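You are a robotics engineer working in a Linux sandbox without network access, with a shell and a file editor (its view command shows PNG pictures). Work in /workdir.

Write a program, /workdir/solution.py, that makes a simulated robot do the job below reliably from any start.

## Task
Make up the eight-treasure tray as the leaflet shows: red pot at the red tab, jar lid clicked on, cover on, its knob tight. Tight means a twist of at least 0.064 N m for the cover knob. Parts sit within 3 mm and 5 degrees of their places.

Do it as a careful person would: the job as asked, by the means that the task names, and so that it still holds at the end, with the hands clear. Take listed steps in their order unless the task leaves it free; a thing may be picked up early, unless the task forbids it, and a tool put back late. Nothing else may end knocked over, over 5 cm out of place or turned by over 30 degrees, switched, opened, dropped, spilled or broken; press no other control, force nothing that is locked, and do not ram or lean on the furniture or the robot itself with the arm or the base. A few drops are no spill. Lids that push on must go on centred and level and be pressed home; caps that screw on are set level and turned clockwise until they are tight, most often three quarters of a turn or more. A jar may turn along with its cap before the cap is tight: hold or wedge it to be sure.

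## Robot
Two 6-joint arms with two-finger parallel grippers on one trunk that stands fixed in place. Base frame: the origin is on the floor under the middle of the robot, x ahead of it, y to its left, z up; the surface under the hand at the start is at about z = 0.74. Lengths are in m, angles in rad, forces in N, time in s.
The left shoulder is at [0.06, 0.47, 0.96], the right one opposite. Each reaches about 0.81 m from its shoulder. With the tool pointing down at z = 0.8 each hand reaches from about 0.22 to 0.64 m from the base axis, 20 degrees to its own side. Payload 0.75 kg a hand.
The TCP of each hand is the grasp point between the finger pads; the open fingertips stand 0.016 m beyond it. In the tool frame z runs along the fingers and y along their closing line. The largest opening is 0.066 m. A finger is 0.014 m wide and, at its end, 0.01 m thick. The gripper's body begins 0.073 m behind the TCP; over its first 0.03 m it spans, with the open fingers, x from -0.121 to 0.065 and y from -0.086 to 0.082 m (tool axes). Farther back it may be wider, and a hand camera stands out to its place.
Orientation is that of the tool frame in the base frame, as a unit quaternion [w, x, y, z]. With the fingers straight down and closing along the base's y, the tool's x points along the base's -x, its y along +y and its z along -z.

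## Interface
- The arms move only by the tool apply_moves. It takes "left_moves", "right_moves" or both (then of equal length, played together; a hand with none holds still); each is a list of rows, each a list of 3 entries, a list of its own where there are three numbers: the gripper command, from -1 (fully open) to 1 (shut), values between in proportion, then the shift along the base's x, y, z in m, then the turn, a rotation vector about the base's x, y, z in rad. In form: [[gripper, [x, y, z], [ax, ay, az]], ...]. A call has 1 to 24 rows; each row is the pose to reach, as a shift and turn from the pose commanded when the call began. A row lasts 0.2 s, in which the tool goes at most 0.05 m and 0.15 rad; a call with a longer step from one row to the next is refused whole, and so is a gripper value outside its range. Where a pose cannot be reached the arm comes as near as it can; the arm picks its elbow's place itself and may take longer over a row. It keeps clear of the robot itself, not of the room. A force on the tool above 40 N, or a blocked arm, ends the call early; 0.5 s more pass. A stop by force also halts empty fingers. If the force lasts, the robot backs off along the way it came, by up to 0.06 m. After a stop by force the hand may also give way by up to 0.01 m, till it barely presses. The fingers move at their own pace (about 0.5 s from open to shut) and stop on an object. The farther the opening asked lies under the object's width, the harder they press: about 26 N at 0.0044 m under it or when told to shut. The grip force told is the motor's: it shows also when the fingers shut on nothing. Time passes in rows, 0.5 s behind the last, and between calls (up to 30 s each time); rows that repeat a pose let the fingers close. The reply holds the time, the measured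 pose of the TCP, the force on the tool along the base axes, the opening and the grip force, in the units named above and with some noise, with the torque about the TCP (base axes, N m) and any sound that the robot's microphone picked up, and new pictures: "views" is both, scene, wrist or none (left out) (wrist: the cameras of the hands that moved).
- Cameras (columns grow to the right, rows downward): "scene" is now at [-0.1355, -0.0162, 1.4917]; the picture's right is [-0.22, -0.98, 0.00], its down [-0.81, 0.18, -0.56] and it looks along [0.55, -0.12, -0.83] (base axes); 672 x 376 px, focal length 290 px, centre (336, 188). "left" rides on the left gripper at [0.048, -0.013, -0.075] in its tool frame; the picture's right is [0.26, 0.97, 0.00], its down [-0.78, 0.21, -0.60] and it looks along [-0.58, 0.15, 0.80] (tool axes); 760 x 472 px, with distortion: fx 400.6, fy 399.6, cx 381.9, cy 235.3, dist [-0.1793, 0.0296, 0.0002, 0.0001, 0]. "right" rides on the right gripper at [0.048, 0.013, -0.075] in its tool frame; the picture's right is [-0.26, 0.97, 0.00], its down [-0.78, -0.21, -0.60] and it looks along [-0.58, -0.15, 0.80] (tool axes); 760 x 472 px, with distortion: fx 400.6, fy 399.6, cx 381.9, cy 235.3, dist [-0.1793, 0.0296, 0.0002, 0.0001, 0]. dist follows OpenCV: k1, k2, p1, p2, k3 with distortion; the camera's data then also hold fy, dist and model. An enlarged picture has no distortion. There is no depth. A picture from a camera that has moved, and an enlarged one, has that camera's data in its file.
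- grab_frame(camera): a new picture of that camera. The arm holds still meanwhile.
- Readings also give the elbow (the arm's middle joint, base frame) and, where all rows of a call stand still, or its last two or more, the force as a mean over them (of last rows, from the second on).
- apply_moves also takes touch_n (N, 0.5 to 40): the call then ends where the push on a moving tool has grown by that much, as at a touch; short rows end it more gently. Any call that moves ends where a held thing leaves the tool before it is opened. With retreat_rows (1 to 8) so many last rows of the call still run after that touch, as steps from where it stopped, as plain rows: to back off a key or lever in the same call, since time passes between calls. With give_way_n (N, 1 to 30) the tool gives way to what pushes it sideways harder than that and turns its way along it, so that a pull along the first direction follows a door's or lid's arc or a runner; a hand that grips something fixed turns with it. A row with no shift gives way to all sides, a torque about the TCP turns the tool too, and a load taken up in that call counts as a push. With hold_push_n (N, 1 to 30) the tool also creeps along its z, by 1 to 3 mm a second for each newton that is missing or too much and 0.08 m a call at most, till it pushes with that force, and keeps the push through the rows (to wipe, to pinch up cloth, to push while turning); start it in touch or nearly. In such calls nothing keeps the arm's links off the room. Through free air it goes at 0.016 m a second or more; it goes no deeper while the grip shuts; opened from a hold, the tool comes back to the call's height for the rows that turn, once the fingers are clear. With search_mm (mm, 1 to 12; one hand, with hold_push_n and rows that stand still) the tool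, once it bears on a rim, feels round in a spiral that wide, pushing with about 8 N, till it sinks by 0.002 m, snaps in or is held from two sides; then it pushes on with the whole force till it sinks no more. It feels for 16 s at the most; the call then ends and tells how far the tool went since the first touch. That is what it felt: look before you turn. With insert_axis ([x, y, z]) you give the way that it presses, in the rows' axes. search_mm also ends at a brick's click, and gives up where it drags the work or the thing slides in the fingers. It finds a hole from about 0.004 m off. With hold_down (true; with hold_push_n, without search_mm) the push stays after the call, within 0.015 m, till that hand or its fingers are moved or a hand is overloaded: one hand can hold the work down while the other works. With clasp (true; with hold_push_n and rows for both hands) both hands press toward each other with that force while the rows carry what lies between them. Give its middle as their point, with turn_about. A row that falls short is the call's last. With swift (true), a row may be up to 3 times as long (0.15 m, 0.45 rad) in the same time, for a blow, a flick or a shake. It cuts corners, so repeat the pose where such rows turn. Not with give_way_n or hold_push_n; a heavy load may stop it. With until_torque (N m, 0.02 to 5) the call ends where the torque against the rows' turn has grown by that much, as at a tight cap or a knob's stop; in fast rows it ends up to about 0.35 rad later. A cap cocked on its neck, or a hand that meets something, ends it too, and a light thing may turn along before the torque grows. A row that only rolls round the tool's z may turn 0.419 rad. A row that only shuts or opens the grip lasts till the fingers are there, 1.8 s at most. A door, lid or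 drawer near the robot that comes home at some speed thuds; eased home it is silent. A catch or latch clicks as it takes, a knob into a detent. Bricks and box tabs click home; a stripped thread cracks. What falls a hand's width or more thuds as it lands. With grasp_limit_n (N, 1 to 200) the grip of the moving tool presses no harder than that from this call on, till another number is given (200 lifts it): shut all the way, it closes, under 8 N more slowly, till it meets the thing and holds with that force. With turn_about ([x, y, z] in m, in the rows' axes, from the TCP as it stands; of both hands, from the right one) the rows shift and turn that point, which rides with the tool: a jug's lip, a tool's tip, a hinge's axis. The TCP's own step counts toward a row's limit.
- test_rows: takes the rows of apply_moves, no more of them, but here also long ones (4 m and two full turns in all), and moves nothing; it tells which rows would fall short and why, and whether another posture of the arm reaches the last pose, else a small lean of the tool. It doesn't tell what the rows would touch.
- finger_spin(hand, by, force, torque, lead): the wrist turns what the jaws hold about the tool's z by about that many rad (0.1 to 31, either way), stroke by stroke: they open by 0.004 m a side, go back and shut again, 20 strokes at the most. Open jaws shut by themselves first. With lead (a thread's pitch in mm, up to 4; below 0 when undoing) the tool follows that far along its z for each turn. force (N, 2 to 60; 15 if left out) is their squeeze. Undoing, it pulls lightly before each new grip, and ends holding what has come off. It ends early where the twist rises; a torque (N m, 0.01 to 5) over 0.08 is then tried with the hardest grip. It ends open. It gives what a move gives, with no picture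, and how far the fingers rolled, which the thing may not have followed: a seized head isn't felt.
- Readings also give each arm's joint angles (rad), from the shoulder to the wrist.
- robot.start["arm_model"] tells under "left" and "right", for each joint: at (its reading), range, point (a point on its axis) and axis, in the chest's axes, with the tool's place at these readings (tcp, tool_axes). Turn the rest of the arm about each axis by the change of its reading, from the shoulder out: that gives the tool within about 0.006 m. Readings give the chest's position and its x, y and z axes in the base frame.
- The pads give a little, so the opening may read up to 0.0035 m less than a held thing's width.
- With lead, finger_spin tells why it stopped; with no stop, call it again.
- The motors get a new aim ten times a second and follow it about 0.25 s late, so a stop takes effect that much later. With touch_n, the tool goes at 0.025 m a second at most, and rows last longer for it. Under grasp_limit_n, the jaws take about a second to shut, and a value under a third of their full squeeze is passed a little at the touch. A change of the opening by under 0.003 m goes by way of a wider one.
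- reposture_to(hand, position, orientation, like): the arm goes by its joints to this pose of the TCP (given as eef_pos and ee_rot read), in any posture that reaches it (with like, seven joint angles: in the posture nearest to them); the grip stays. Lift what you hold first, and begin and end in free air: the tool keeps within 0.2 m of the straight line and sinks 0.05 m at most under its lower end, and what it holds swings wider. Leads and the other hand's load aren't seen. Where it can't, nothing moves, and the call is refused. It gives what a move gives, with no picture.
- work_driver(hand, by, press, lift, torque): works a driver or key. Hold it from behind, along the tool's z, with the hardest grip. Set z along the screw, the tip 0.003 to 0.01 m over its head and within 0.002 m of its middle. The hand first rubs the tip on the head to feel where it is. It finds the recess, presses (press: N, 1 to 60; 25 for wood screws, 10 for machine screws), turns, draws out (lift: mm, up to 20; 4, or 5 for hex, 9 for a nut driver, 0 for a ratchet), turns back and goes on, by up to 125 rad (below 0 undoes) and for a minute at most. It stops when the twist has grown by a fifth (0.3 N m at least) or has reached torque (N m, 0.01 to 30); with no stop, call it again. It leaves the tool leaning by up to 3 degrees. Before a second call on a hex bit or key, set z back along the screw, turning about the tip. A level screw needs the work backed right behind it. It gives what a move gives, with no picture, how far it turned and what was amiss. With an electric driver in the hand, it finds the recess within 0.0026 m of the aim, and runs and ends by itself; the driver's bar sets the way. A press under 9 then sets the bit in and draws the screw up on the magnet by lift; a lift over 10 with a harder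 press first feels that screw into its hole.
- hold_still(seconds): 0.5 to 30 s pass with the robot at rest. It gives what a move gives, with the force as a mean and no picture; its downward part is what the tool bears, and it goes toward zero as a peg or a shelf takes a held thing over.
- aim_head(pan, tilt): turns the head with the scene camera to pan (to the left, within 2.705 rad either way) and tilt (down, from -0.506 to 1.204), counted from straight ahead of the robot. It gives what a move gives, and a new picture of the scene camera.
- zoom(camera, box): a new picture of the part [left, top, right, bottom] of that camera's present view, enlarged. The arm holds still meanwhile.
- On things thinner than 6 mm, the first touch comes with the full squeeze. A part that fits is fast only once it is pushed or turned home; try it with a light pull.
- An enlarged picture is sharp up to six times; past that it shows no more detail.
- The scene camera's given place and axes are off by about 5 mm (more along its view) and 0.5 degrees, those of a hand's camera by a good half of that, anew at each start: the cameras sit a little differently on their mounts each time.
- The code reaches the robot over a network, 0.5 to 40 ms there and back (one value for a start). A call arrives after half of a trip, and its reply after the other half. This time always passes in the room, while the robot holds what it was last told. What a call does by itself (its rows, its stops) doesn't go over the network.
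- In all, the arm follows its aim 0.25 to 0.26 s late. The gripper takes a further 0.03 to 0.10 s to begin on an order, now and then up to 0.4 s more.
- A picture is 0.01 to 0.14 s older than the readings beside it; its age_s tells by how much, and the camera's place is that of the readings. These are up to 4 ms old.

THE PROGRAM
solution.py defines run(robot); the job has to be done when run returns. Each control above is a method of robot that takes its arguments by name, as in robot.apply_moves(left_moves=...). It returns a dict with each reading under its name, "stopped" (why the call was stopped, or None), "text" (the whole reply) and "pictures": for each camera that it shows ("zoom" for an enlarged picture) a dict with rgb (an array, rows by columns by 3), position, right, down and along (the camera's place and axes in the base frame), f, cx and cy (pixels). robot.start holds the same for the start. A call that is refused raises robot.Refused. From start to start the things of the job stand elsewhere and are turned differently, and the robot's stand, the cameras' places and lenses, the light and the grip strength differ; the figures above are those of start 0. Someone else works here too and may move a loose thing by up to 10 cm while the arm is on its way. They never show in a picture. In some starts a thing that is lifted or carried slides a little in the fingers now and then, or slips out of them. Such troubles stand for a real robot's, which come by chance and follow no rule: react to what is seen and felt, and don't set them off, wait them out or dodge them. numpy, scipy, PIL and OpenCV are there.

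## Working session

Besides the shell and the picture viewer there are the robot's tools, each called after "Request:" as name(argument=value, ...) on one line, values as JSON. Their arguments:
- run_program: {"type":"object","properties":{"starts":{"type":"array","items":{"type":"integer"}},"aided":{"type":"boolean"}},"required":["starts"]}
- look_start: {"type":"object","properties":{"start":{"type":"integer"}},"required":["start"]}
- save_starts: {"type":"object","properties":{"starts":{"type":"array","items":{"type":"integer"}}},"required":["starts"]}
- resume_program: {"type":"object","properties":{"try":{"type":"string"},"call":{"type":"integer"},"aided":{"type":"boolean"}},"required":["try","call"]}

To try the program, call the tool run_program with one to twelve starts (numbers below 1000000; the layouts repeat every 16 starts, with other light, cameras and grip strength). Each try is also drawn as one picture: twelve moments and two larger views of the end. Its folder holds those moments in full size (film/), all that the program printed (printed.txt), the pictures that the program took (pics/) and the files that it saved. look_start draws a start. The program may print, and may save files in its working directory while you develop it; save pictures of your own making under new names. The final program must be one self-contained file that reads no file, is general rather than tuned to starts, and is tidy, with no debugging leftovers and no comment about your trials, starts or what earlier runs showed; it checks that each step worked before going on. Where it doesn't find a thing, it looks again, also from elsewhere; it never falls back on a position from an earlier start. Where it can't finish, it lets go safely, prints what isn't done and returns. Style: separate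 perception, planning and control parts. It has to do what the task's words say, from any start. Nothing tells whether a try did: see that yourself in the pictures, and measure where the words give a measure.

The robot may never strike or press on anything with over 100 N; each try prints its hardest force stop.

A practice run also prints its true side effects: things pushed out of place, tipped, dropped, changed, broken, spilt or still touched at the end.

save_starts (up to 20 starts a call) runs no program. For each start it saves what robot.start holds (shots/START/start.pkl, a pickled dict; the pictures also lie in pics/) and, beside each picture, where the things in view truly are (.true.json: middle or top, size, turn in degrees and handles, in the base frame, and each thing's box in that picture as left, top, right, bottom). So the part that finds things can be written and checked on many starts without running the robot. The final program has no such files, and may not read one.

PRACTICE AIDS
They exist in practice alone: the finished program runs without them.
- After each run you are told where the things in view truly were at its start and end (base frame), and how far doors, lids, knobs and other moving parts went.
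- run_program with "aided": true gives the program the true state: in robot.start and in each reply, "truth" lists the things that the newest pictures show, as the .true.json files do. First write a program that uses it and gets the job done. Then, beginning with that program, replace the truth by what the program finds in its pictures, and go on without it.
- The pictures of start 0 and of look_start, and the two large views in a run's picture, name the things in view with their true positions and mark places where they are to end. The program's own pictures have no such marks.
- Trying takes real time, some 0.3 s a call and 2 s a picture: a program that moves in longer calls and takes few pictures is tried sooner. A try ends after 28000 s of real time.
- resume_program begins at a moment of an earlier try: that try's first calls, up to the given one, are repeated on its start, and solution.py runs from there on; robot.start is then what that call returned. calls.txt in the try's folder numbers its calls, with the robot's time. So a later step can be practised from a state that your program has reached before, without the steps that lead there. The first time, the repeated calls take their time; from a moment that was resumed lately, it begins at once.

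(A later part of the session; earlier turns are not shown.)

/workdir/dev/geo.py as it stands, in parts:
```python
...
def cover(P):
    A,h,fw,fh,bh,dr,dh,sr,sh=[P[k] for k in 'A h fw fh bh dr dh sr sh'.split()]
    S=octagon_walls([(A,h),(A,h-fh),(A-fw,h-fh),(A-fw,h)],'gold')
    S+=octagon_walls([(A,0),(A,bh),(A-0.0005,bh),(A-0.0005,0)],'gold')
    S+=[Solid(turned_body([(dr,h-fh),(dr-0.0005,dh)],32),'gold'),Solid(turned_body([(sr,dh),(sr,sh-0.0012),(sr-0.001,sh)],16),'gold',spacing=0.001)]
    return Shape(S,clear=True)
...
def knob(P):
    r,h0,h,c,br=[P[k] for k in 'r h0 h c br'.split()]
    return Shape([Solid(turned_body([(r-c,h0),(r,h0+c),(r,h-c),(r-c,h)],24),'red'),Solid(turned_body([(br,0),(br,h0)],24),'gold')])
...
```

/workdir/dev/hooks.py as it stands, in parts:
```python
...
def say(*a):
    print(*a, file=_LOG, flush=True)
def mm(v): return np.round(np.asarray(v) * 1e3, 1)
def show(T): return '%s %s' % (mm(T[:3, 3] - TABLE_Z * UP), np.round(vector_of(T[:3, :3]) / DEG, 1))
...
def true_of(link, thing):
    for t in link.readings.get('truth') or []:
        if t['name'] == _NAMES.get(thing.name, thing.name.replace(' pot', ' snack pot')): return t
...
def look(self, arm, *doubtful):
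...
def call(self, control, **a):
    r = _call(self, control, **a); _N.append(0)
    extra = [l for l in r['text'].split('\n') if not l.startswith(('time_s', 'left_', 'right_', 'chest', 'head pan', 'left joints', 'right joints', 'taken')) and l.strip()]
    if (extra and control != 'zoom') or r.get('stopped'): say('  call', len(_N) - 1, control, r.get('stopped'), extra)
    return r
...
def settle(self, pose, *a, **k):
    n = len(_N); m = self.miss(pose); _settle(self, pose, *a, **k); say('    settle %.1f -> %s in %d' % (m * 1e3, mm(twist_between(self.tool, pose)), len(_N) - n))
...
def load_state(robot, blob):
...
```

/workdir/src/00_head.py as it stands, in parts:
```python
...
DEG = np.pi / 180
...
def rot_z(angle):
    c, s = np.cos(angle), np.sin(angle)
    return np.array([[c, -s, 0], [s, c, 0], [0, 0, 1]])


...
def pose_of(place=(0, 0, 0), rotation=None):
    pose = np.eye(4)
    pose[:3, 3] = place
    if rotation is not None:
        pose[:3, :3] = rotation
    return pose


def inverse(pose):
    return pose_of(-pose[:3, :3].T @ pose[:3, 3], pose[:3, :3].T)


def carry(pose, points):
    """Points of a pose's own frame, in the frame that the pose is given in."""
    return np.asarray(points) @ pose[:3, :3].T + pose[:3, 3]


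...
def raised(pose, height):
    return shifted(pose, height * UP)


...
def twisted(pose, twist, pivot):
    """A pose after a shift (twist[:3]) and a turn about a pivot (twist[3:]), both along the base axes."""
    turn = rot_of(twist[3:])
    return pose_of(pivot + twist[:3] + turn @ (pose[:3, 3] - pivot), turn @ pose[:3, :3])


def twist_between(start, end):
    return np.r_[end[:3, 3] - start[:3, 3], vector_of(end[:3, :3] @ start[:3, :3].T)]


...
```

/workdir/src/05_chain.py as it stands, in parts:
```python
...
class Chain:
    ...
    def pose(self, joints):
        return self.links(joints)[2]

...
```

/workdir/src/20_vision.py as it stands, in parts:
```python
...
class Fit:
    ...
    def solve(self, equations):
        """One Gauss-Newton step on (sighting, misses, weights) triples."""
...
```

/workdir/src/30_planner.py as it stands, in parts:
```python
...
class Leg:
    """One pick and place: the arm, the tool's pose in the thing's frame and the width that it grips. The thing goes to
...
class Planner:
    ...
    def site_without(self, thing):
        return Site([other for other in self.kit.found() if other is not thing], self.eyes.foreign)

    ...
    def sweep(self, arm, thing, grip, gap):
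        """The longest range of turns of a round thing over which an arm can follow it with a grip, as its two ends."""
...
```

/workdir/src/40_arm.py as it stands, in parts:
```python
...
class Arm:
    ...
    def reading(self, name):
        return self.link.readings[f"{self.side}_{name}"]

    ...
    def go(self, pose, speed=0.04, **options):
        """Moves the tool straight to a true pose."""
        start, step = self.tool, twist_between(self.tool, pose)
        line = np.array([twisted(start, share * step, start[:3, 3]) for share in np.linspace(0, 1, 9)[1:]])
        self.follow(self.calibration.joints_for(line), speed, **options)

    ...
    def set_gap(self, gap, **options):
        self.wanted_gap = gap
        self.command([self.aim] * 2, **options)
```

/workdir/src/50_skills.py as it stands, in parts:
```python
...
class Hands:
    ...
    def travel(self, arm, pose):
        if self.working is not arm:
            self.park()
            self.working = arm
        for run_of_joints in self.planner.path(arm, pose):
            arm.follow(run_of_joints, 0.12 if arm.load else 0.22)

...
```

```bash
cd /workdir && cat dev/hooks.py dev/x8.py dev/mk.sh dev/res.py dev/ed.py dev/rp.py dev/lk.py
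```

```text
# ---- development only ----
import pickle, time
np.set_printoptions(precision=1, suppress=True, linewidth=220)
_N = [0]
_LOG = open('dev.txt', 'w')
def say(*a):
    print(*a, file=_LOG, flush=True)
def mm(v): return np.round(np.asarray(v) * 1e3, 1)
def show(T): return '%s %s' % (mm(T[:3, 3] - TABLE_Z * UP), np.round(vector_of(T[:3, :3]) / DEG, 1))
def draw(view, fit, scale=1):
    im = np.clip(view.image * 190, 0, 255).astype(np.uint8)[..., ::-1].copy()
    im[view.blind > 0] = im[view.blind > 0] * 0.7 + [60, 0, 0]
    for s in fit.sightings:
        if s.view is not view: continue
        px, _ = s.in_picture(); m, w = s.misses(2.0); ok = (abs(m) < 1.3) & (w > 0.15)
        for u, o in zip(px, ok):
            cv2.circle(im, tuple(np.round(u * 16).astype(int)), 14, (0, 255, 0) if o else (255, 0, 255), -1, cv2.LINE_AA, 4)
    return im
_NAMES = {'tray': 'lacquer tray', 'cover': 'tray cover'}
def true_of(link, thing):
    for t in link.readings.get('truth') or []:
        if t['name'] == _NAMES.get(thing.name, thing.name.replace(' pot', ' snack pot')): return t
_look = Eyes.look
def look(self, arm, *doubtful):
    before = arm.tool; t0 = time.process_time()
    state = dict(poses=[t.pose for t in self.kit.things], placed=[t.placed for t in self.kit.things], side=arm.side, shoulder=arm.chain.shoulder, joints=arm.joints, gap=arm.gap,
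                 cal=(arm.calibration.state.copy(), arm.calibration.covariance.copy(), arm.calibration.last_joints), mount=arm.mount, hold=arm.hold,
                 load=arm.load and arm.load.name, doubtful=[t.name for t in doubtful])
    amiss = _look(self, arm, *doubtful); _N[0] += 1
    state.update(picture={k: (v if k != 'rgb' else cv2.imencode('.png', v)[1]) for k, v in self.link.readings['pictures'][arm.side].items()}, truth=self.link.readings.get('truth'),
                 after=[t.pose for t in self.kit.things], camera=self.hand_view.camera.pose)
    pickle.dump(state, open('look%03d.pkl' % _N[0], 'wb'))
    cv2.imwrite('look%03d.jpg' % _N[0], draw(self.hand_view, self.fit))
    d = twist_between(before, arm.tool)
    say('  look%03d t=%.0f %s corr' % (_N[0], self.link.readings['time_s'], arm.side), mm(d[:3]), np.round(d[3:] / DEG, 1), 'sd', mm(np.sqrt(np.diag(self.hand_view.camera.covariance))[:3]),
        ' '.join('%s:%d/%d' % (t.name.replace('seed ', '').replace('jar ', '').replace('cover ', '')[:3], self.fit.support(t)[0], self.fit.expected(t)) for t in self.kit.found() if self.fit.expected(t) > 10),
        'AMISS %s' % [t.name for t in amiss] if amiss else '', '%.1fs' % (time.process_time() - t0))
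    return amiss
Eyes.look = look
def tsay(link, *things):
    for th in things:
        t = true_of(link, th)
        say('     ', th.name, 'est', show(th.pose) if th.pose is not None else None, 'true', t and (t['centre'], t['yaw'], t['tilt'], t['foot_top_z']))
_call = Link.call
def call(self, control, **a):
    r = _call(self, control, **a); _N.append(0)
    extra = [l for l in r['text'].split('\n') if not l.startswith(('time_s', 'left_', 'right_', 'chest', 'head pan', 'left joints', 'right joints', 'taken')) and l.strip()]
    if (extra and control != 'zoom') or r.get('stopped'): say('  call', len(_N) - 1, control, r.get('stopped'), extra)
    return r
Link.call = call
def traced(cls, name):
    f = getattr(cls, name)
    def g(self, *a, **k):
        leg = a[0] if a and isinstance(a[0], Leg) else None
        say('[%d] %s' % (len(_N) - 1, name), '%s %s lean %.0f %s' % (leg.thing.name, leg.arm.side, np.arcsin(leg.grip[2, 0]) / -DEG, '' if leg.spot is None else show(leg.spot)) if leg and name in ('reach',) else '')
        r = f(self, *a, **k)
        if leg and name in ('take', 'let_go', 'lower_in'):
            say('   ', name, 'done gap %.1f' % (leg.arm.gap * 1e3), 'F', leg.arm.reading('contact_force'), 'h %.1f' % (self.height_of(leg) * 1e3) if name == 'lower_in' else 'rel ' + show(raised(inverse(self.goal_of(leg)) @ leg.thing.pose, TABLE_Z)) if name == 'let_go' else ''); tsay(self.eyes.link, leg.thing)
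        return r
    setattr(cls, name, g)
for _n in ('reach', 'take', 'let_go', 'lower_in', 'press_lid'): traced(Hands, _n)
_settle = Arm.settle
def settle(self, pose, *a, **k):
    n = len(_N); m = self.miss(pose); _settle(self, pose, *a, **k); say('    settle %.1f -> %s in %d' % (m * 1e3, mm(twist_between(self.tool, pose)), len(_N) - n))
Arm.settle = settle
def save_state(H):
    st = dict(things=[(t.pose, t.placed) for t in H.kit.things], foreign=H.eyes.foreign, bench=np.packbits(H.planner.bench), head=(H.eyes.head.pose, H.eyes.head.doubt, {k: (v if k != 'rgb' else v.shape) for k, v in H.eyes.head_picture.items()}),
              arms=[{k: v for k, v in vars(a).items() if k not in ('link', 'load', 'chain', 'calibration')} | dict(cal={k: v for k, v in vars(a.calibration).items() if k != 'chain'}, load=a.load and a.load.name) for a in H.arms],
              readings={k: v for k, v in H.eyes.link.readings.items() if k not in ('pictures', 'truth')}, working=H.working and H.working.side, sounds=H.eyes.link.sounds)
    pickle.dump(st, open('state%d.pkl' % (len(_N) - 1), 'wb'))
def load_state(robot, blob):
    import base64, zlib
    st = pickle.loads(zlib.decompress(base64.b64decode(blob)))
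    link = Link(robot); link.readings = st['readings'] | link.readings; kit = Kit(); eyes = Eyes(link, kit); eyes.foreign = st['foreign']
    eyes.head = Body(st['head'][0], doubt=st['head'][1]); eyes.head_picture = st['head'][2] | dict(rgb=np.full(st['head'][2]['rgb'], 128, np.uint8))
    for t, (p, pl) in zip(kit.things, st['things']): t.pose, t.placed = p, pl
    arms = []
    for d in st['arms']:
        a = Arm.__new__(Arm); vars(a).update(d); a.link = link; a.chain = Chain(a.side, link.readings); a.calibration = Calibration(a.chain); vars(a.calibration).update(d['cal'])
        a.load = next((t for t in kit.things if t.name == d['load']), None); arms.append(a)
    pl = Planner(kit, arms, eyes); pl.bench = np.unpackbits(st['bench'])[:pl.bench.size].reshape(pl.bench.shape)
    H = Hands(kit, arms, eyes, pl); H.working = next((a for a in arms if a.side == st['working']), None); link.sounds = st.get('sounds', [])
    _N.extend([0] * RESUME_AT)
    job = Job.__new__(Job); job.link, job.kit, job.eyes, job.arms, job.planner, job.hands = link, kit, eyes, arms, pl, H
    return job
_reach = Hands.reach
def reach(self, leg): save_state(self); _reach(self, leg)
Hands.reach = reach
_MOVES = []
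_follow = Arm.follow
def follow(self, path, speed, force=np.zeros(3), free=True):
    rec = dict(side=self.side, q0=self.joints, aim0=self.chain.solve(self.aim), path=np.array(path), speed=speed, force=force, free=free, bias=self.bias.copy(), load=self.load and self.load.name, call=len(_N), shoulder=self.chain.shoulder)
    _follow(self, path, speed, force, free)
    rec.update(q1=self.joints, aim1=self.chain.solve(self.aim), F=self.reading('contact_force'), T=self.reading('torque')); _MOVES.append(rec)
    if np.any(force): say('     push', -force[2], self.reading('contact_force'), mm(self.tool[:3, 3]))
    if len(_MOVES) % 10 == 0: pickle.dump(_MOVES, open('moves.pkl', 'wb'))
Arm.follow = follow
_glance = Eyes.glance
def glance(self, middle):
    t0 = time.process_time(); moved = _glance(self, middle); say('  glance', [t.name for t in moved], '%.1fs' % (time.process_time() - t0)); tsay(self.link, *moved); return moved
Eyes.glance = glance
_print = print
def print(*a, **k):
    _print(*a, **k)
    if 'file' not in k: say('PRINT', len(_N) - 1, *a)
def run(robot):
    job=Job(robot); kit=job.kit
    try:
        job.get_ready()
        job.attempt(job.shift_tray)
        for t in kit.sequence:
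            job.attempt(job.put_in,t)
            if t is kit.lid: job.attempt(job.click_lid)
        save_state(job.hands)
    except Trouble as t:
        print('END',t); save_state(job.hands)
#!/bin/bash
cd /workdir; cat src/*.py "$@" > solution.py; python3 -m py_compile solution.py && echo built
import sys,base64,zlib
d,n=sys.argv[1:3]
open('/workdir/tmp/blob.py','w').write('\nRESUME_AT=%s\nBLOB=%r\n'%(n,base64.b64encode(zlib.compress(open(f'/workdir/runs/{d}/state{n}.pkl','rb').read()))))
def edit(p,*pairs):
    p='/workdir/'+p; s=open(p).read()
    for a,b in pairs:
        assert s.count(a)>=1,(p,a)
        s=s.replace(a,b)
    open(p,'w').write(s)
def between(p,a,b,new):
    p='/workdir/'+p; s=open(p).read(); i=s.index(a); j=s.index(b,i) if b else len(s)
    open(p,'w').write(s[:i]+new+s[j:])
"""replay saved looks: rp.py run_dir [numbers]"""
exec(open('/workdir/dev/geo2.py').read())
import types,time,re
_NAMES = {'tray': 'lacquer tray', 'cover': 'tray cover'}
def mm(v): return np.round(np.asarray(v)*1e3,1)
class FakeArm:
    tool=property(lambda s:s.calibration.true_pose(s.joints))
def replay(path):
    st=pickle.load(open(path,'rb')); p=dict(st['picture']); p['rgb']=cv2.imdecode(p['rgb'],1)
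    s=int(re.search(r'start(\d+)',path).group(1))%16
    start=pickle.load(open(f'shots/{s}/start.pkl','rb'))
    kit=Kit()
    for t,P,pl in zip(kit.things,st['poses'],st['placed']): t.pose=P; t.placed=pl
    a=FakeArm(); a.side=st['side']; a.joints=st['joints']; a.gap=st['gap']; a.mount=st['mount']; a.hold=st['hold']
    a.chain=Chain(a.side,start)
    if 'shoulder' in st: a.chain.shoulder=st['shoulder']
    a.calibration=Calibration(a.chain); a.calibration.state,a.calibration.covariance,a.calibration.last_joints=[x.copy() for x in st['cal']]
    by={t.name:t for t in kit.things}; a.load=by.get(st['load'])
    link=types.SimpleNamespace(call=lambda *x,**k:{'pictures':{a.side:p}})
    eyes=Eyes(link,kit); before=a.tool; t0=time.time()
    amiss=eyes.look(a,*[by[n] for n in st['doubtful']])
    truth={t['name']:t for t in st['truth'] or []}
    tr={t:truth.get(_NAMES.get(t.name,t.name.replace(' pot',' snack pot'))) for t in kit.things}
    return types.SimpleNamespace(st=st,kit=kit,arm=a,eyes=eyes,amiss=amiss,corr=twist_between(before,a.tool),dt=time.time()-t0,truth=tr,doubtful=[by[n] for n in st['doubtful']])
def centre(t):
    if t.name=='tray': return t.pose[:3,3]+0.008*t.pose[:3,0]+0.0155*UP
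    return carry(t.pose,[0,0,{'seed jar':.0235,'jar lid':.006,'cover':.027,'cover knob':.013}.get(t.name,.0255)])
def line(r):
    f=r.eyes.fit; out='corr %s %s '%(mm(r.corr[:3]),np.round(r.corr[3:]/DEG,1))
    out+=' '.join('%s:%d/%d'%(t.name.replace('seed ','').replace('jar ','').replace('cover ','')[:3],f.support(t)[0],f.expected(t)) for t in r.kit.found() if f.expected(t)>10)
    L=r.arm.load
    if L and r.kit.tray in r.doubtful and r.truth[L] and r.truth[r.kit.tray]:
        out+=' RELERR %s'%mm((centre(L)-centre(r.kit.tray))-(np.array(r.truth[L]['centre'])-r.truth[r.kit.tray]['centre']))
    return out+(' AMISS %s'%[t.name for t in r.amiss] if r.amiss else '')+' %.1fs'%r.dt
if __name__=='__main__':
    d=sys.argv[1]; ims=[]
    for path in ([f'runs/{d}/look{int(n):03d}.pkl' for n in sys.argv[2:]] or sorted(glob.glob(f'runs/{d}/look*.pkl'))):
        r=replay(path); print(path[-7:-4],r.st['load'] or '-',line(r))
        if sys.argv[2:]: ims.append(draw(r.eyes.hand_view,r.eyes.fit,1,False))
    if ims: tile(ims,'tmp/a.png',2,760,472)
import sys,cv2,numpy as np
d=sys.argv[1]; ims=[cv2.imread('/workdir/runs/%s/look%03d.jpg'%(d,int(i))) for i in sys.argv[2:]]
if len(ims)%2: ims.append(0*ims[0])
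cv2.imwrite('/workdir/tmp/a.png',np.vstack([np.hstack(ims[k:k+2]) for k in range(0,len(ims),2)]))
```

Request:
run_program(starts=[0,4,9,11], aided=true)

```text
start 0: the program ran to its end; ended at 642 s after 436 calls; force stops 0; side effects: none; picture: runs/014_start0/film.png
truly, at the start (base frame, m): lacquer tray middle [0.505, -0.025, 0.755], turned -90.0 degrees; red snack pot middle [0.316, -0.135, 0.765], turned -88.0 degrees; teal snack pot middle [0.432, -0.239, 0.765], turned -85.0 degrees; orange snack pot middle [0.304, 0.333, 0.765], turned 84.0 degrees; purple snack pot middle [0.312, 0.098, 0.765], turned -92.0 degrees; yellow snack pot middle [0.578, -0.262, 0.765], turned 5.0 degrees; blue snack pot middle [0.33, -0.017, 0.765], turned -94.0 degrees; pink snack pot middle [0.315, -0.263, 0.765], turned -80.0 degrees; green snack pot middle [0.328, 0.225, 0.765], turned -88.0 degrees; seed jar middle [0.342, -0.38, 0.763], turned -100.0 degrees; tray cover middle [0.506, 0.247, 0.767], turned -91.0 degrees; jar lid middle [0.476, -0.346, 0.746], turned 91.0 degrees; cover knob middle [0.61, -0.359, 0.753], turned 167.0 degrees; side board middle [0.47, -0.57, 0.795], turned -90.0 degrees; sign board middle [0.554, -0.57, 0.813], turned -90.0 degrees; side board middle [0.512, -0.57, 0.795], turned -90.0 degrees
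truly, at the end (base frame, m): lacquer tray middle [0.492, -0.058, 0.755], turned -89.0 degrees; red snack pot middle [0.43, -0.059, 0.771], turned -89.0 degrees; teal snack pot middle [0.451, -0.108, 0.771], turned -45.0 degrees; orange snack pot middle [0.502, -0.128, 0.771], turned 1.0 degrees; purple snack pot middle [0.551, -0.107, 0.771], turned 46.0 degrees; yellow snack pot middle [0.571, -0.057, 0.771], turned 91.0 degrees; blue snack pot middle [0.55, -0.008, 0.771], turned 136.0 degrees; pink snack pot middle [0.5, 0.012, 0.771], turned -179.0 degrees; green snack pot middle [0.45, -0.009, 0.771], turned -135.0 degrees; seed jar middle [0.5, -0.059, 0.769], turned -175.0 degrees; tray cover middle [0.501, -0.057, 0.789], turned 1.0 degrees; jar lid middle [0.5, -0.059, 0.792], turned 92.0 degrees; cover knob middle [0.501, -0.057, 0.826], turned 172.0 degrees; express label middle [0.437, 0.58, 0.815], turned -90.0 degrees; leaflet middle [0.748, -0.005, 0.873], turned -90.0 degrees; gift box right inner wall middle [0.314, 0.636, 0.741], turned to 0.0 degrees (shut 90.0, open 0.0)
truly, parts that move: gift box right inner wall turns from 90 (shut) to 0 (open) degrees: 0 at the start, 0 to 0 on the way, 0 at the end; gift box right wall top turns from 90 (shut) to 0 (open) degrees: 0 at the start, 0 to 0 on the way, 0 at the end

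start 4: the program ran to its end; ended at 908 s after 581 calls; force stops 0; side effects: none; picture: runs/014_start4/film.png
truly, at the start (base frame, m): lacquer tray middle [0.605, 0.075, 0.755], turned -90.0 degrees; red snack pot middle [0.395, -0.039, 0.765], turned 25.0 degrees; teal snack pot middle [0.558, -0.129, 0.765], turned -73.0 degrees; orange snack pot middle [0.42, 0.423, 0.765], turned -171.0 degrees; purple snack pot middle [0.419, 0.195, 0.765], turned -94.0 degrees; yellow snack pot middle [0.681, -0.153, 0.765], turned -71.0 degrees; blue snack pot middle [0.424, 0.078, 0.765], turned -99.0 degrees; pink snack pot middle [0.393, -0.232, 0.765], turned 21.0 degrees; green snack pot middle [0.429, 0.304, 0.765], turned -92.0 degrees; seed jar middle [0.498, -0.238, 0.763], turned -157.0 degrees; tray cover middle [0.613, 0.336, 0.767], turned -91.0 degrees; jar lid middle [0.615, -0.275, 0.746], turned -89.0 degrees; cover knob middle [0.708, -0.261, 0.753], turned 36.0 degrees
truly, at the end (base frame, m): lacquer tray middle [0.569, 0.088, 0.755], turned -90.0 degrees; red snack pot middle [0.507, 0.088, 0.771], turned -90.0 degrees; teal snack pot middle [0.528, 0.038, 0.771], turned -45.0 degrees; orange snack pot middle [0.578, 0.018, 0.771], turned 0.0 degrees; purple snack pot middle [0.627, 0.039, 0.771], turned 46.0 degrees; yellow snack pot middle [0.648, 0.089, 0.771], turned 90.0 degrees; blue snack pot middle [0.628, 0.138, 0.771], turned 135.0 degrees; pink snack pot middle [0.578, 0.159, 0.771], turned -180.0 degrees; green snack pot middle [0.527, 0.138, 0.771], turned -135.0 degrees; seed jar middle [0.577, 0.089, 0.769], turned -108.0 degrees; tray cover middle [0.579, 0.088, 0.789], turned -90.0 degrees; jar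 lid middle [0.577, 0.089, 0.792], turned 88.0 degrees; cover knob middle [0.579, 0.088, 0.826], turned 19.0 degrees; leaflet middle [0.851, 0.095, 0.873], turned -89.0 degrees; cone shelf middle [0.431, -0.47, 0.757], turned -90.0 degrees; shelf rest middle [0.431, -0.47, 0.747], turned -90.0 degrees
truly, parts that move: gift box right inner wall turns from 90 (shut) to 0 (open) degrees: 0 at the start, 0 to 0 on the way, 0 at the end; gift box right wall top turns from 90 (shut) to 0 (open) degrees: 0 at the start, 0 to 0 on the way, 0 at the end
the fingers did not get round the jar lid

start 9: the program ran to its end; ended at 655 s after 421 calls; force stops 0; side effects: none; picture: runs/014_start9/film.png
truly, at the start (base frame, m): lacquer tray middle [0.555, 0.025, 0.755], turned -90.0 degrees; red snack pot middle [0.376, -0.078, 0.765], turned -90.0 degrees; teal snack pot middle [0.489, -0.181, 0.765], turned -78.0 degrees; orange snack pot middle [0.332, 0.38, 0.765], turned 66.0 degrees; purple snack pot middle [0.369, 0.15, 0.765], turned -81.0 degrees; yellow snack pot middle [0.614, -0.163, 0.765], turned 66.0 degrees; blue snack pot middle [0.349, 0.031, 0.765], turned 96.0 degrees; pink snack pot middle [0.38, -0.179, 0.765], turned -89.0 degrees; green snack pot middle [0.37, 0.265, 0.765], turned -95.0 degrees; seed jar middle [0.355, -0.282, 0.763], turned -93.0 degrees; tray cover middle [0.556, 0.299, 0.767], turned -91.0 degrees; jar lid middle [0.598, -0.318, 0.746], turned -102.0 degrees; cover knob middle [0.718, -0.311, 0.753], turned -165.0 degrees; cone shelf middle [0.381, -0.52, 0.757], turned -90.0 degrees; shelf rest middle [0.381, -0.52, 0.747], turned -90.0 degrees; label rail middle [0.478, -0.52, 0.771], turned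 -90.0 degrees
truly, at the end (base frame, m): lacquer tray middle [0.525, 0.056, 0.755], turned -90.0 degrees; red snack pot middle [0.464, 0.057, 0.771], turned -90.0 degrees; teal snack pot middle [0.484, 0.007, 0.771], turned -45.0 degrees; orange snack pot middle [0.534, -0.014, 0.771], turned 0.0 degrees; purple snack pot middle [0.583, 0.007, 0.771], turned 45.0 degrees; yellow snack pot middle [0.605, 0.056, 0.771], turned 90.0 degrees; blue snack pot middle [0.583, 0.107, 0.771], turned 135.0 degrees; pink snack pot middle [0.534, 0.126, 0.771], turned -180.0 degrees; green snack pot middle [0.484, 0.106, 0.771], turned -135.0 degrees; seed jar middle [0.534, 0.057, 0.769], turned 141.0 degrees; tray cover middle [0.534, 0.057, 0.789], turned -90.0 degrees; jar lid middle [0.534, 0.057, 0.792], turned 31.0 degrees; cover knob middle [0.534, 0.057, 0.826], turned -104.0 degrees; express label middle [0.487, 0.63, 0.815], turned -90.0 degrees; leaflet middle [0.798, 0.045, 0.873], turned -90.0 degrees; gift box right inner wall middle [0.364, 0.686, 0.741], turned to 0.0 degrees (shut 90.0, open 0.0)
truly, parts that move: gift box right inner wall turns from 90 (shut) to 0 (open) degrees: 0 at the start, 0 to 0 on the way, 0 at the end; gift box right wall top turns from 90 (shut) to 0 (open) degrees: 0 at the start, 0 to 0 on the way, 0 at the end
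the orange pot is not where it should be

start 11: the program ran to its end; ended at 534 s after 358 calls; force stops 0; side effects: none; picture: runs/014_start11/film.png
truly, at the start (base frame, m): lacquer tray middle [0.505, -0.125, 0.755], turned -90.0 degrees; red snack pot middle [0.324, -0.223, 0.765], turned -95.0 degrees; teal snack pot middle [0.441, -0.349, 0.765], turned -72.0 degrees; orange snack pot middle [0.33, 0.246, 0.765], turned -161.0 degrees; purple snack pot middle [0.32, 0.005, 0.765], turned -90.0 degrees; yellow snack pot middle [0.565, -0.331, 0.765], turned -75.0 degrees; blue snack pot middle [0.322, -0.114, 0.765], turned -95.0 degrees; pink snack pot middle [0.326, -0.375, 0.765], turned -94.0 degrees; green snack pot middle [0.324, 0.121, 0.765], turned -85.0 degrees; seed jar middle [0.334, -0.48, 0.763], turned -111.0 degrees; tray cover middle [0.521, 0.15, 0.767], turned -90.0 degrees; jar lid middle [0.463, -0.478, 0.746], turned -164.0 degrees; cover knob middle [0.588, -0.463, 0.753], turned -97.0 degrees; side board middle [0.47, -0.67, 0.795], turned -90.0 degrees; label rail middle [0.428, -0.67, 0.771], turned -90.0 degrees; cone shelf middle [0.331, -0.67, 0.757], turned -90.0 degrees
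truly, at the end (base frame, m): lacquer tray middle [0.504, -0.125, 0.755], turned -90.0 degrees; red snack pot middle [0.443, -0.124, 0.771], turned -90.0 degrees; teal snack pot middle [0.463, -0.174, 0.771], turned -45.0 degrees; orange snack pot middle [0.513, -0.195, 0.771], turned 0.0 degrees; purple snack pot middle [0.563, -0.175, 0.771], turned 45.0 degrees; yellow snack pot middle [0.584, -0.124, 0.771], turned 90.0 degrees; blue snack pot middle [0.563, -0.074, 0.771], turned 135.0 degrees; pink snack pot middle [0.513, -0.055, 0.771], turned 180.0 degrees; green snack pot middle [0.463, -0.075, 0.771], turned -135.0 degrees; seed jar middle [0.513, -0.125, 0.769], turned 160.0 degrees; tray cover middle [0.513, -0.124, 0.789], turned -45.0 degrees; jar lid middle [0.513, -0.125, 0.792], turned 178.0 degrees; cover knob middle [0.513, -0.124, 0.826], turned -95.0 degrees; leaflet middle [0.748, -0.105, 0.873], turned -90.0 degrees; express label middle [0.437, 0.48, 0.815], turned -90.0 degrees; gift box right inner wall middle [0.314, 0.536, 0.741], turned to 0.0 degrees (shut 90.0, open 0.0)
truly, parts that move: gift box right wall top turns from 90 (shut) to 0 (open) degrees: 0 at the start, 0 to 0 on the way, 0 at the end; gift box right inner wall turns from 90 (shut) to 0 (open) degrees: 0 at the start, 0 to 0 on the way, 0 at the end; gift box right outer wall turns from 90 (shut) to 0 (open) degrees: -0 at the start, -0 to -0 on the way, -0 at the end
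```

```bash
cd /workdir && for s in 0 4 9 11; do echo == $s; grep -n -E "PRINT|press_lid|push|heard|AMISS|glance \['|lower_in done" runs/014_start$s/dev.txt | cut -c1-170; ls runs/014_start$s/state*.pkl | sed 's/.*state//' | sort -n | tail -3; done
```

```text
== 0
31:    lower_in done gap 54.9 F [-4.3, -4.8, 1.0] h -1.3
51:    lower_in done gap 55.5 F [-5.5, -4.6, 2.1] h 0.4
57:[81] press_lid 
60:     push 6.0 [1.8, 1.2, 2.1] [502.9 -59.4 815.2]
61:     push 10.0 [-1.7, -2.2, 4.4] [502.5 -59.8 815.2]
62:     push 14.0 [5.8, 4.6, 8.1] [501.7 -60.1 814.6]
63:     push 18.0 [-1.4, -1.1, 10.6] [501.7 -60.1 814.3]
64:  call 94 apply_moves None ['heard: snap']
65:     push 22.0 [3.0, 3.7, 9.6] [501.6 -60.2 814.1]
80:    lower_in done gap 25.2 F [-2.1, -2.3, 6.8] h 0.6
100:    lower_in done gap 25.1 F [-0.6, -0.6, 6.2] h 1.0
135:    lower_in done gap 25.0 F [0.2, -0.5, 0.8] h -0.4
170:    lower_in done gap 25.1 F [-1.2, -1.2, 3.9] h 1.2
205:    lower_in done gap 11.0 F [-2.0, -0.6, 2.3] h -0.3
225:    lower_in done gap 11.0 F [-1.3, -1.3, 3.2] h -0.2
245:    lower_in done gap 10.9 F [-4.3, -1.8, 0.4] h 2.3
265:    lower_in done gap 11.4 F [0.7, 0.1, 3.4] h 0.0
285:    lower_in done gap 4.9 F [1.4, -0.5, -0.8] h -0.2
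305:    lower_in done gap 28.3 F [-6.2, -6.6, 2.2] h -0.1
379.pkl
407.pkl
436.pkl
== 4
1:  look001 t=22 left corr [ 4.5 -1.7  0.3] [-4.   2.5  5.5] sd [0.8 1.4 0.6] tra:208/211 pur:214/220 blu:140/146 AMISS ['red pot', 'orange pot', 'green pot', 'cover'] 2.
2:  look002 t=32 right corr [ 9.3 -0.6 -2.8] [-2.7 -2.2  1.4] sd [0.6 0.9 0.5] tra:83/83 red:175/176 tea:218/218 yel:212/212 pin:197/200 jar:65/97 lid:48/48 kno:85/87 AMI
61:    lower_in done gap 54.4 F [-1.9, 2.0, 2.3] h -1.2
89:PRINT 142 the fingers did not get round the jar lid
104:    lower_in done gap 55.6 F [-6.5, 5.4, 2.8] h 0.1
110:[177] press_lid 
113:     push 6.0 [-0.2, -0.9, 2.9] [579.5  89.5 815.2]
114:     push 10.0 [0.3, 0.2, 5.8] [579.   89.8 815.1]
115:  call 184 apply_moves None ['heard: snap']
116:     push 14.0 [2.0, -0.9, 11.8] [578.6  90.2 813.8]
146:    lower_in done gap 24.9 F [0.1, 0.3, 3.8] h 0.7
166:    lower_in done gap 11.2 F [-2.5, -2.3, 3.7] h 0.4
199:  look063 t=482 left corr [ 0.1  0.3 -0.2] [0.1 0.  0. ] sd [1.  1.  0.5] red:12/13 tea:23/24 ora:91/129 cov:110/116 AMISS ['yellow pot'] 1.4s
201:    lower_in done gap 24.9 F [-3.0, 5.2, 2.4] h 1.5
236:    lower_in done gap 11.1 F [-1.9, 2.2, 0.1] h 2.8
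271:    lower_in done gap 11.1 F [-6.2, 5.0, 0.9] h 1.0
291:    lower_in done gap 25.2 F [0.7, 1.0, 6.5] h 0.2
326:    lower_in done gap 24.9 F [-0.8, -0.7, 4.8] h 0.5
346:    lower_in done gap 25.0 F [2.3, -1.8, 5.4] h 0.4
366:    lower_in done gap 4.9 F [-2.5, 2.4, 1.2] h -0.6
401:    lower_in done gap 28.5 F [-2.7, 3.0, 2.2] h -0.3
533.pkl
554.pkl
581.pkl
== 9
2:  look002 t=38 right corr [-19.2   3.6   3.1] [3.3 0.9 2.8] sd [0.5 0.7 0.4] tra:142/183 red:132/145 tea:216/220 pur:30/38 yel:223/228 pin:163/175 jar:119/153 lid:30/30
31:    lower_in done gap 54.6 F [-0.9, -1.9, 1.0] h 2.6
51:    lower_in done gap 55.1 F [-3.6, -3.7, 1.3] h 1.3
57:[93] press_lid 
60:     push 6.0 [3.2, -3.3, 6.0] [518.4  58.1 815.4]
61:     push 10.0 [2.1, -3.5, 6.6] [517.1  59.  815.1]
62:     push 14.0 [-0.5, 0.3, 8.9] [516.6  59.6 815.2]
63:  call 103 apply_moves None ['heard: snap']
64:     push 18.0 [6.8, -7.8, 13.3] [516.   60.6 814.3]
79:    lower_in done gap 24.9 F [-1.0, 1.7, 3.0] h 0.9
99:    lower_in done gap 10.7 F [-1.6, -0.6, 7.0] h 0.1
107:  look032 t=263 left corr [-1.6  0.7  1.4] [ 0.2  0.2 -0. ] sd [1.1 1.7 0.5] cov:251/278 AMISS ['orange pot'] 0.7s
109:PRINT 157 the orange pot is not where it should be
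124:    lower_in done gap 25.2 F [-3.0, 3.4, 1.8] h 1.2
144:    lower_in done gap 10.8 F [-0.2, 0.6, 1.0] h 1.0
179:    lower_in done gap 10.9 F [-5.7, 5.4, 1.3] h 0.4
199:    lower_in done gap 25.1 F [-4.4, 2.6, 5.2] h 0.1
234:    lower_in done gap 25.0 F [0.5, -0.5, 6.5] h 1.0
254:    lower_in done gap 25.0 F [-1.2, 1.6, 7.3] h 1.5
274:    lower_in done gap 5.2 F [-1.4, 0.5, 4.5] h 0.7
294:    lower_in done gap 28.5 F [-1.7, -1.3, 4.7] h -0.1
371.pkl
396.pkl
421.pkl
== 11
17:    lower_in done gap 54.6 F [-4.2, -3.7, 0.7] h -1.1
37:    lower_in done gap 55.2 F [-4.1, -3.5, 2.6] h 0.5
43:[66] press_lid 
46:     push 6.0 [2.2, 1.7, 8.1] [ 521.6 -112.   814.6]
47:  call 74 apply_moves None ['heard: snap']
48:     push 10.0 [0.7, 0.2, 10.4] [ 520.9 -112.6  813.5]
63:    lower_in done gap 25.2 F [-1.0, -0.1, 5.3] h 1.1
83:    lower_in done gap 25.0 F [-1.7, -1.5, 6.2] h 0.5
118:    lower_in done gap 24.8 F [-1.4, -1.0, 5.8] h 0.7
138:    lower_in done gap 25.1 F [-1.8, -0.7, 5.9] h 0.2
158:    lower_in done gap 24.7 F [-8.0, -4.5, 2.2] h 2.3
178:    lower_in done gap 10.9 F [-4.7, -3.6, 3.3] h 0.7
198:    lower_in done gap 24.8 F [-3.0, -4.7, 4.4] h 1.8
218:    lower_in done gap 25.4 F [-0.9, 0.1, 4.6] h 0.5
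231:  look071 t=472 left corr [0. 0. 0.] [-0.  0. -0.] sd [1.5 1.2 1.2] cov:258/281 AMISS ['tray'] 1.2s
238:    lower_in done gap 5.0 F [-5.0, 5.4, 0.4] h 0.7
258:    lower_in done gap 28.5 F [-7.0, -6.7, 1.8] h 0.4
307.pkl
334.pkl
358.pkl
```

View /workdir/runs/014_start11/film.png

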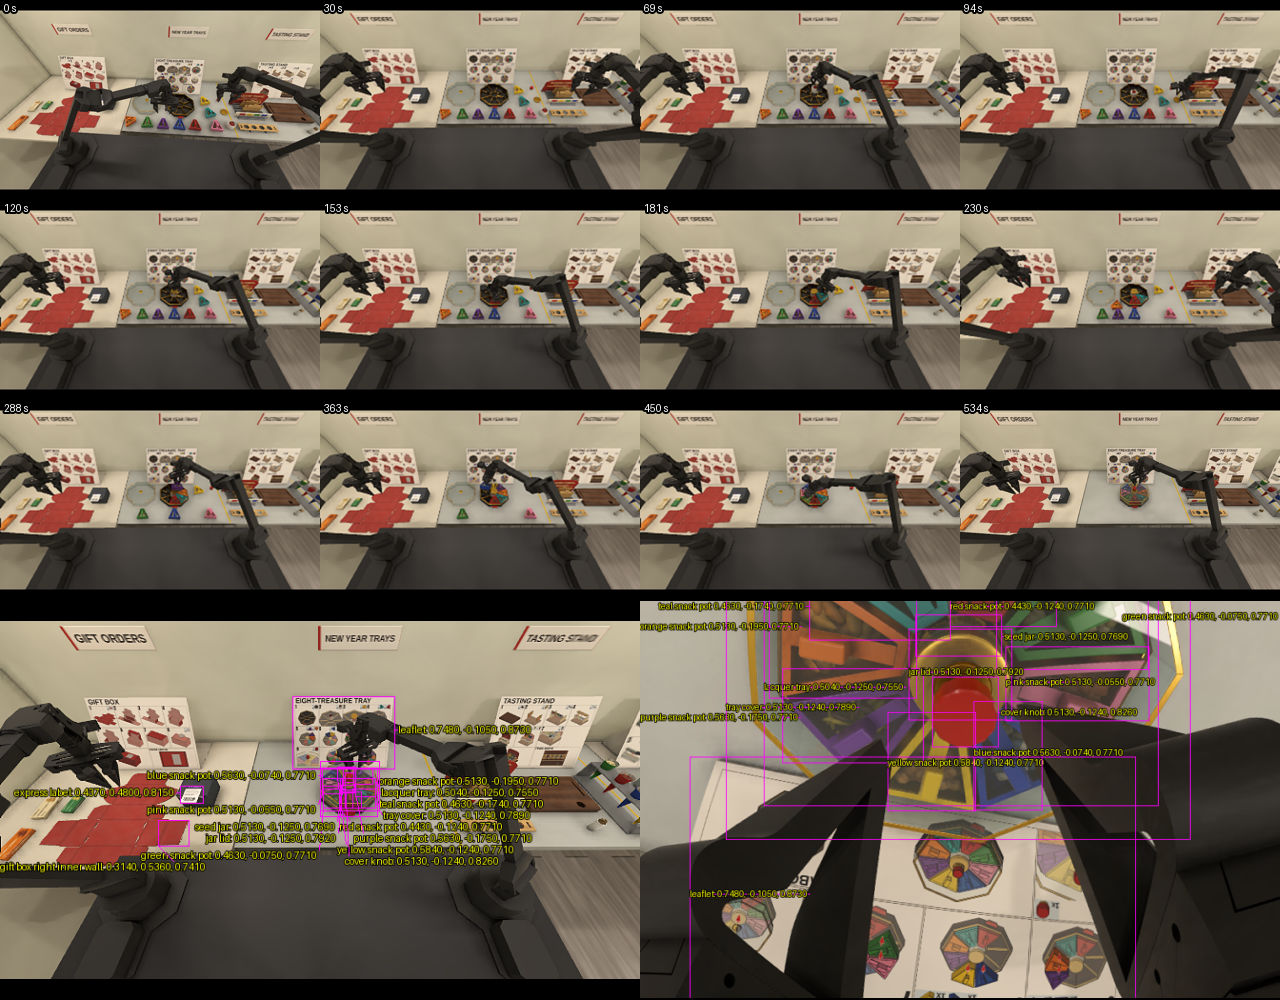

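```bash
cd /workdir && cat > dev/x9.py <<'EOF'
def run(robot):
    job=load_state(robot,BLOB); kit=job.kit; H=job.hands; P=job.planner; knob=kit.knob; link=job.link
    arm=H.working
    grips,widths=P.grips(knob.handle)
    site=P.site_without(knob)
    costs=P.costs(arm,knob.pose@grips,knob.handle.widest_gap,site)
    # widest sweep
    best=None
    for n in range(len(P.LEANS)):
        a=costs[:,n].argmin()
        if np.isfinite(costs[a,n]):
            lo,hi=P.sweep(arm,knob,grips[a,n],knob.handle.widest_gap)
            say('lean',P.LEANS[n]/DEG,'cost',costs[a,n],'sweep',lo/DEG,hi/DEG)
            if best is None or costs[a,n]<best[0]: best=(costs[a,n],a,n,lo,hi)
    _,a,n,lo,hi=best
    say('best',best)
    base=grips[a,n]
    def tr(th):
        t=true_of(link,th); return (t['centre'],t['yaw'],t['tilt'],t['foot_top_z']) if t else None
    for stroke in range(7):
        leg=Leg(knob,arm,pose_of(rotation=rot_z(hi))@base,0.029)
        arm.wanted_gap=leg.gap
        H.travel(arm,raised(knob.pose@leg.grip,0.025)) if stroke==0 else arm.go(raised(knob.pose@leg.grip,0.02),0.15)
        job.eyes.look(arm,knob)
        say('knob est',show(knob.pose),tr(knob))
        t=true_of(link,knob)
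        knob.pose[2,3]=kit.cover.pose[2,3]+t['foot_top_z'][0]-true_of(link,kit.cover)['foot_top_z'][0] if true_of(link,kit.cover) else knob.pose[2,3]
        arm.go(knob.pose@leg.grip,0.03); arm.settle(knob.pose@leg.grip,0.001,2)
        arm.set_gap(0.0,grasp_limit_n=12)
        start=arm.tool
        say('stroke',stroke,'gap',arm.gap,'grasp',arm.reading('grasp_force'))
        centre=carry(start,inverse(leg.grip)[:3,3])
        for turn in np.arange(15*DEG,hi-lo+1e-6,15*DEG):
            goal=twisted(start,np.r_[0,0,-0.0003*turn,0,0,-turn],centre)
            arm.go(goal,0.08,free=False)
            lag=arm.chain.solve(arm.aim)-arm.joints
            T=arm.reading('torque'); F=arm.reading('contact_force')
            link.call('grab_frame',camera=arm.side)
            say('  %.0f'%(turn/DEG),'miss',mm(twist_between(arm.tool,goal)),'lag',mm(lag),'T',mm(T),'F',F,'knob',tr(knob),'tray',tr(kit.tray)[:2] if tr(kit.tray) else None,'cov',tr(kit.cover)[1] if tr(kit.cover) else None)
        arm.set_gap(leg.gap)
        arm.go(raised(arm.tool,0.02),0.06)
EOF
python3 dev/res.py 014_start11 358 && dev/mk.sh dev/hooks.py tmp/blob.py dev/x9.py; tail -3 runs/014_start11/calls.txt | cut -c1-200
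```

```text
built
356 533.1 s apply_moves
357 534.4 s apply_moves
358 534.4 s grab_frame
```

Request:
resume_program(try="014_start11", call=358, aided=true)

```text
start 11: the program ran to its end; ended at 765 s after 196 calls; force stops 0; side effects: none; picture: runs/015_start11/film.png
truly, at the start (base frame, m): lacquer tray middle [0.505, -0.125, 0.755], turned -90.0 degrees; red snack pot middle [0.324, -0.223, 0.765], turned -95.0 degrees; teal snack pot middle [0.441, -0.349, 0.765], turned -72.0 degrees; orange snack pot middle [0.33, 0.246, 0.765], turned -161.0 degrees; purple snack pot middle [0.32, 0.005, 0.765], turned -90.0 degrees; yellow snack pot middle [0.565, -0.331, 0.765], turned -75.0 degrees; blue snack pot middle [0.322, -0.114, 0.765], turned -95.0 degrees; pink snack pot middle [0.326, -0.375, 0.765], turned -94.0 degrees; green snack pot middle [0.324, 0.121, 0.765], turned -85.0 degrees; seed jar middle [0.334, -0.48, 0.763], turned -111.0 degrees; tray cover middle [0.521, 0.15, 0.767], turned -90.0 degrees; jar lid middle [0.463, -0.478, 0.746], turned -164.0 degrees; cover knob middle [0.588, -0.463, 0.753], turned -97.0 degrees; side board middle [0.47, -0.67, 0.795], turned -90.0 degrees; label rail middle [0.428, -0.67, 0.771], turned -90.0 degrees; cone shelf middle [0.331, -0.67, 0.757], turned -90.0 degrees
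truly, at the end (base frame, m): lacquer tray middle [0.506, -0.124, 0.755], turned -90.0 degrees; red snack pot middle [0.444, -0.123, 0.771], turned -90.0 degrees; teal snack pot middle [0.464, -0.173, 0.771], turned -45.0 degrees; orange snack pot middle [0.514, -0.194, 0.771], turned 0.0 degrees; purple snack pot middle [0.564, -0.174, 0.771], turned 45.0 degrees; yellow snack pot middle [0.585, -0.123, 0.771], turned 90.0 degrees; blue snack pot middle [0.564, -0.074, 0.771], turned 135.0 degrees; pink snack pot middle [0.514, -0.054, 0.771], turned 180.0 degrees; green snack pot middle [0.465, -0.074, 0.771], turned -135.0 degrees; seed jar middle [0.514, -0.124, 0.769], turned 159.0 degrees; tray cover middle [0.514, -0.124, 0.789], turned -46.0 degrees; jar lid middle [0.514, -0.123, 0.793], turned 178.0 degrees; cover knob middle [0.514, -0.124, 0.823], turned -74.0 degrees; leaflet middle [0.748, -0.105, 0.873], turned -90.0 degrees; express label middle [0.437, 0.48, 0.815], turned -90.0 degrees; gift box right inner wall middle [0.314, 0.536, 0.741], turned to 0.0 degrees (shut 90.0, open 0.0)
truly, parts that move: gift box right wall top turns from 90 (shut) to 0 (open) degrees: 0 at the start, 0 to 0 on the way, 0 at the end; gift box right inner wall turns from 90 (shut) to 0 (open) degrees: 0 at the start, 0 to 0 on the way, 0 at the end
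```

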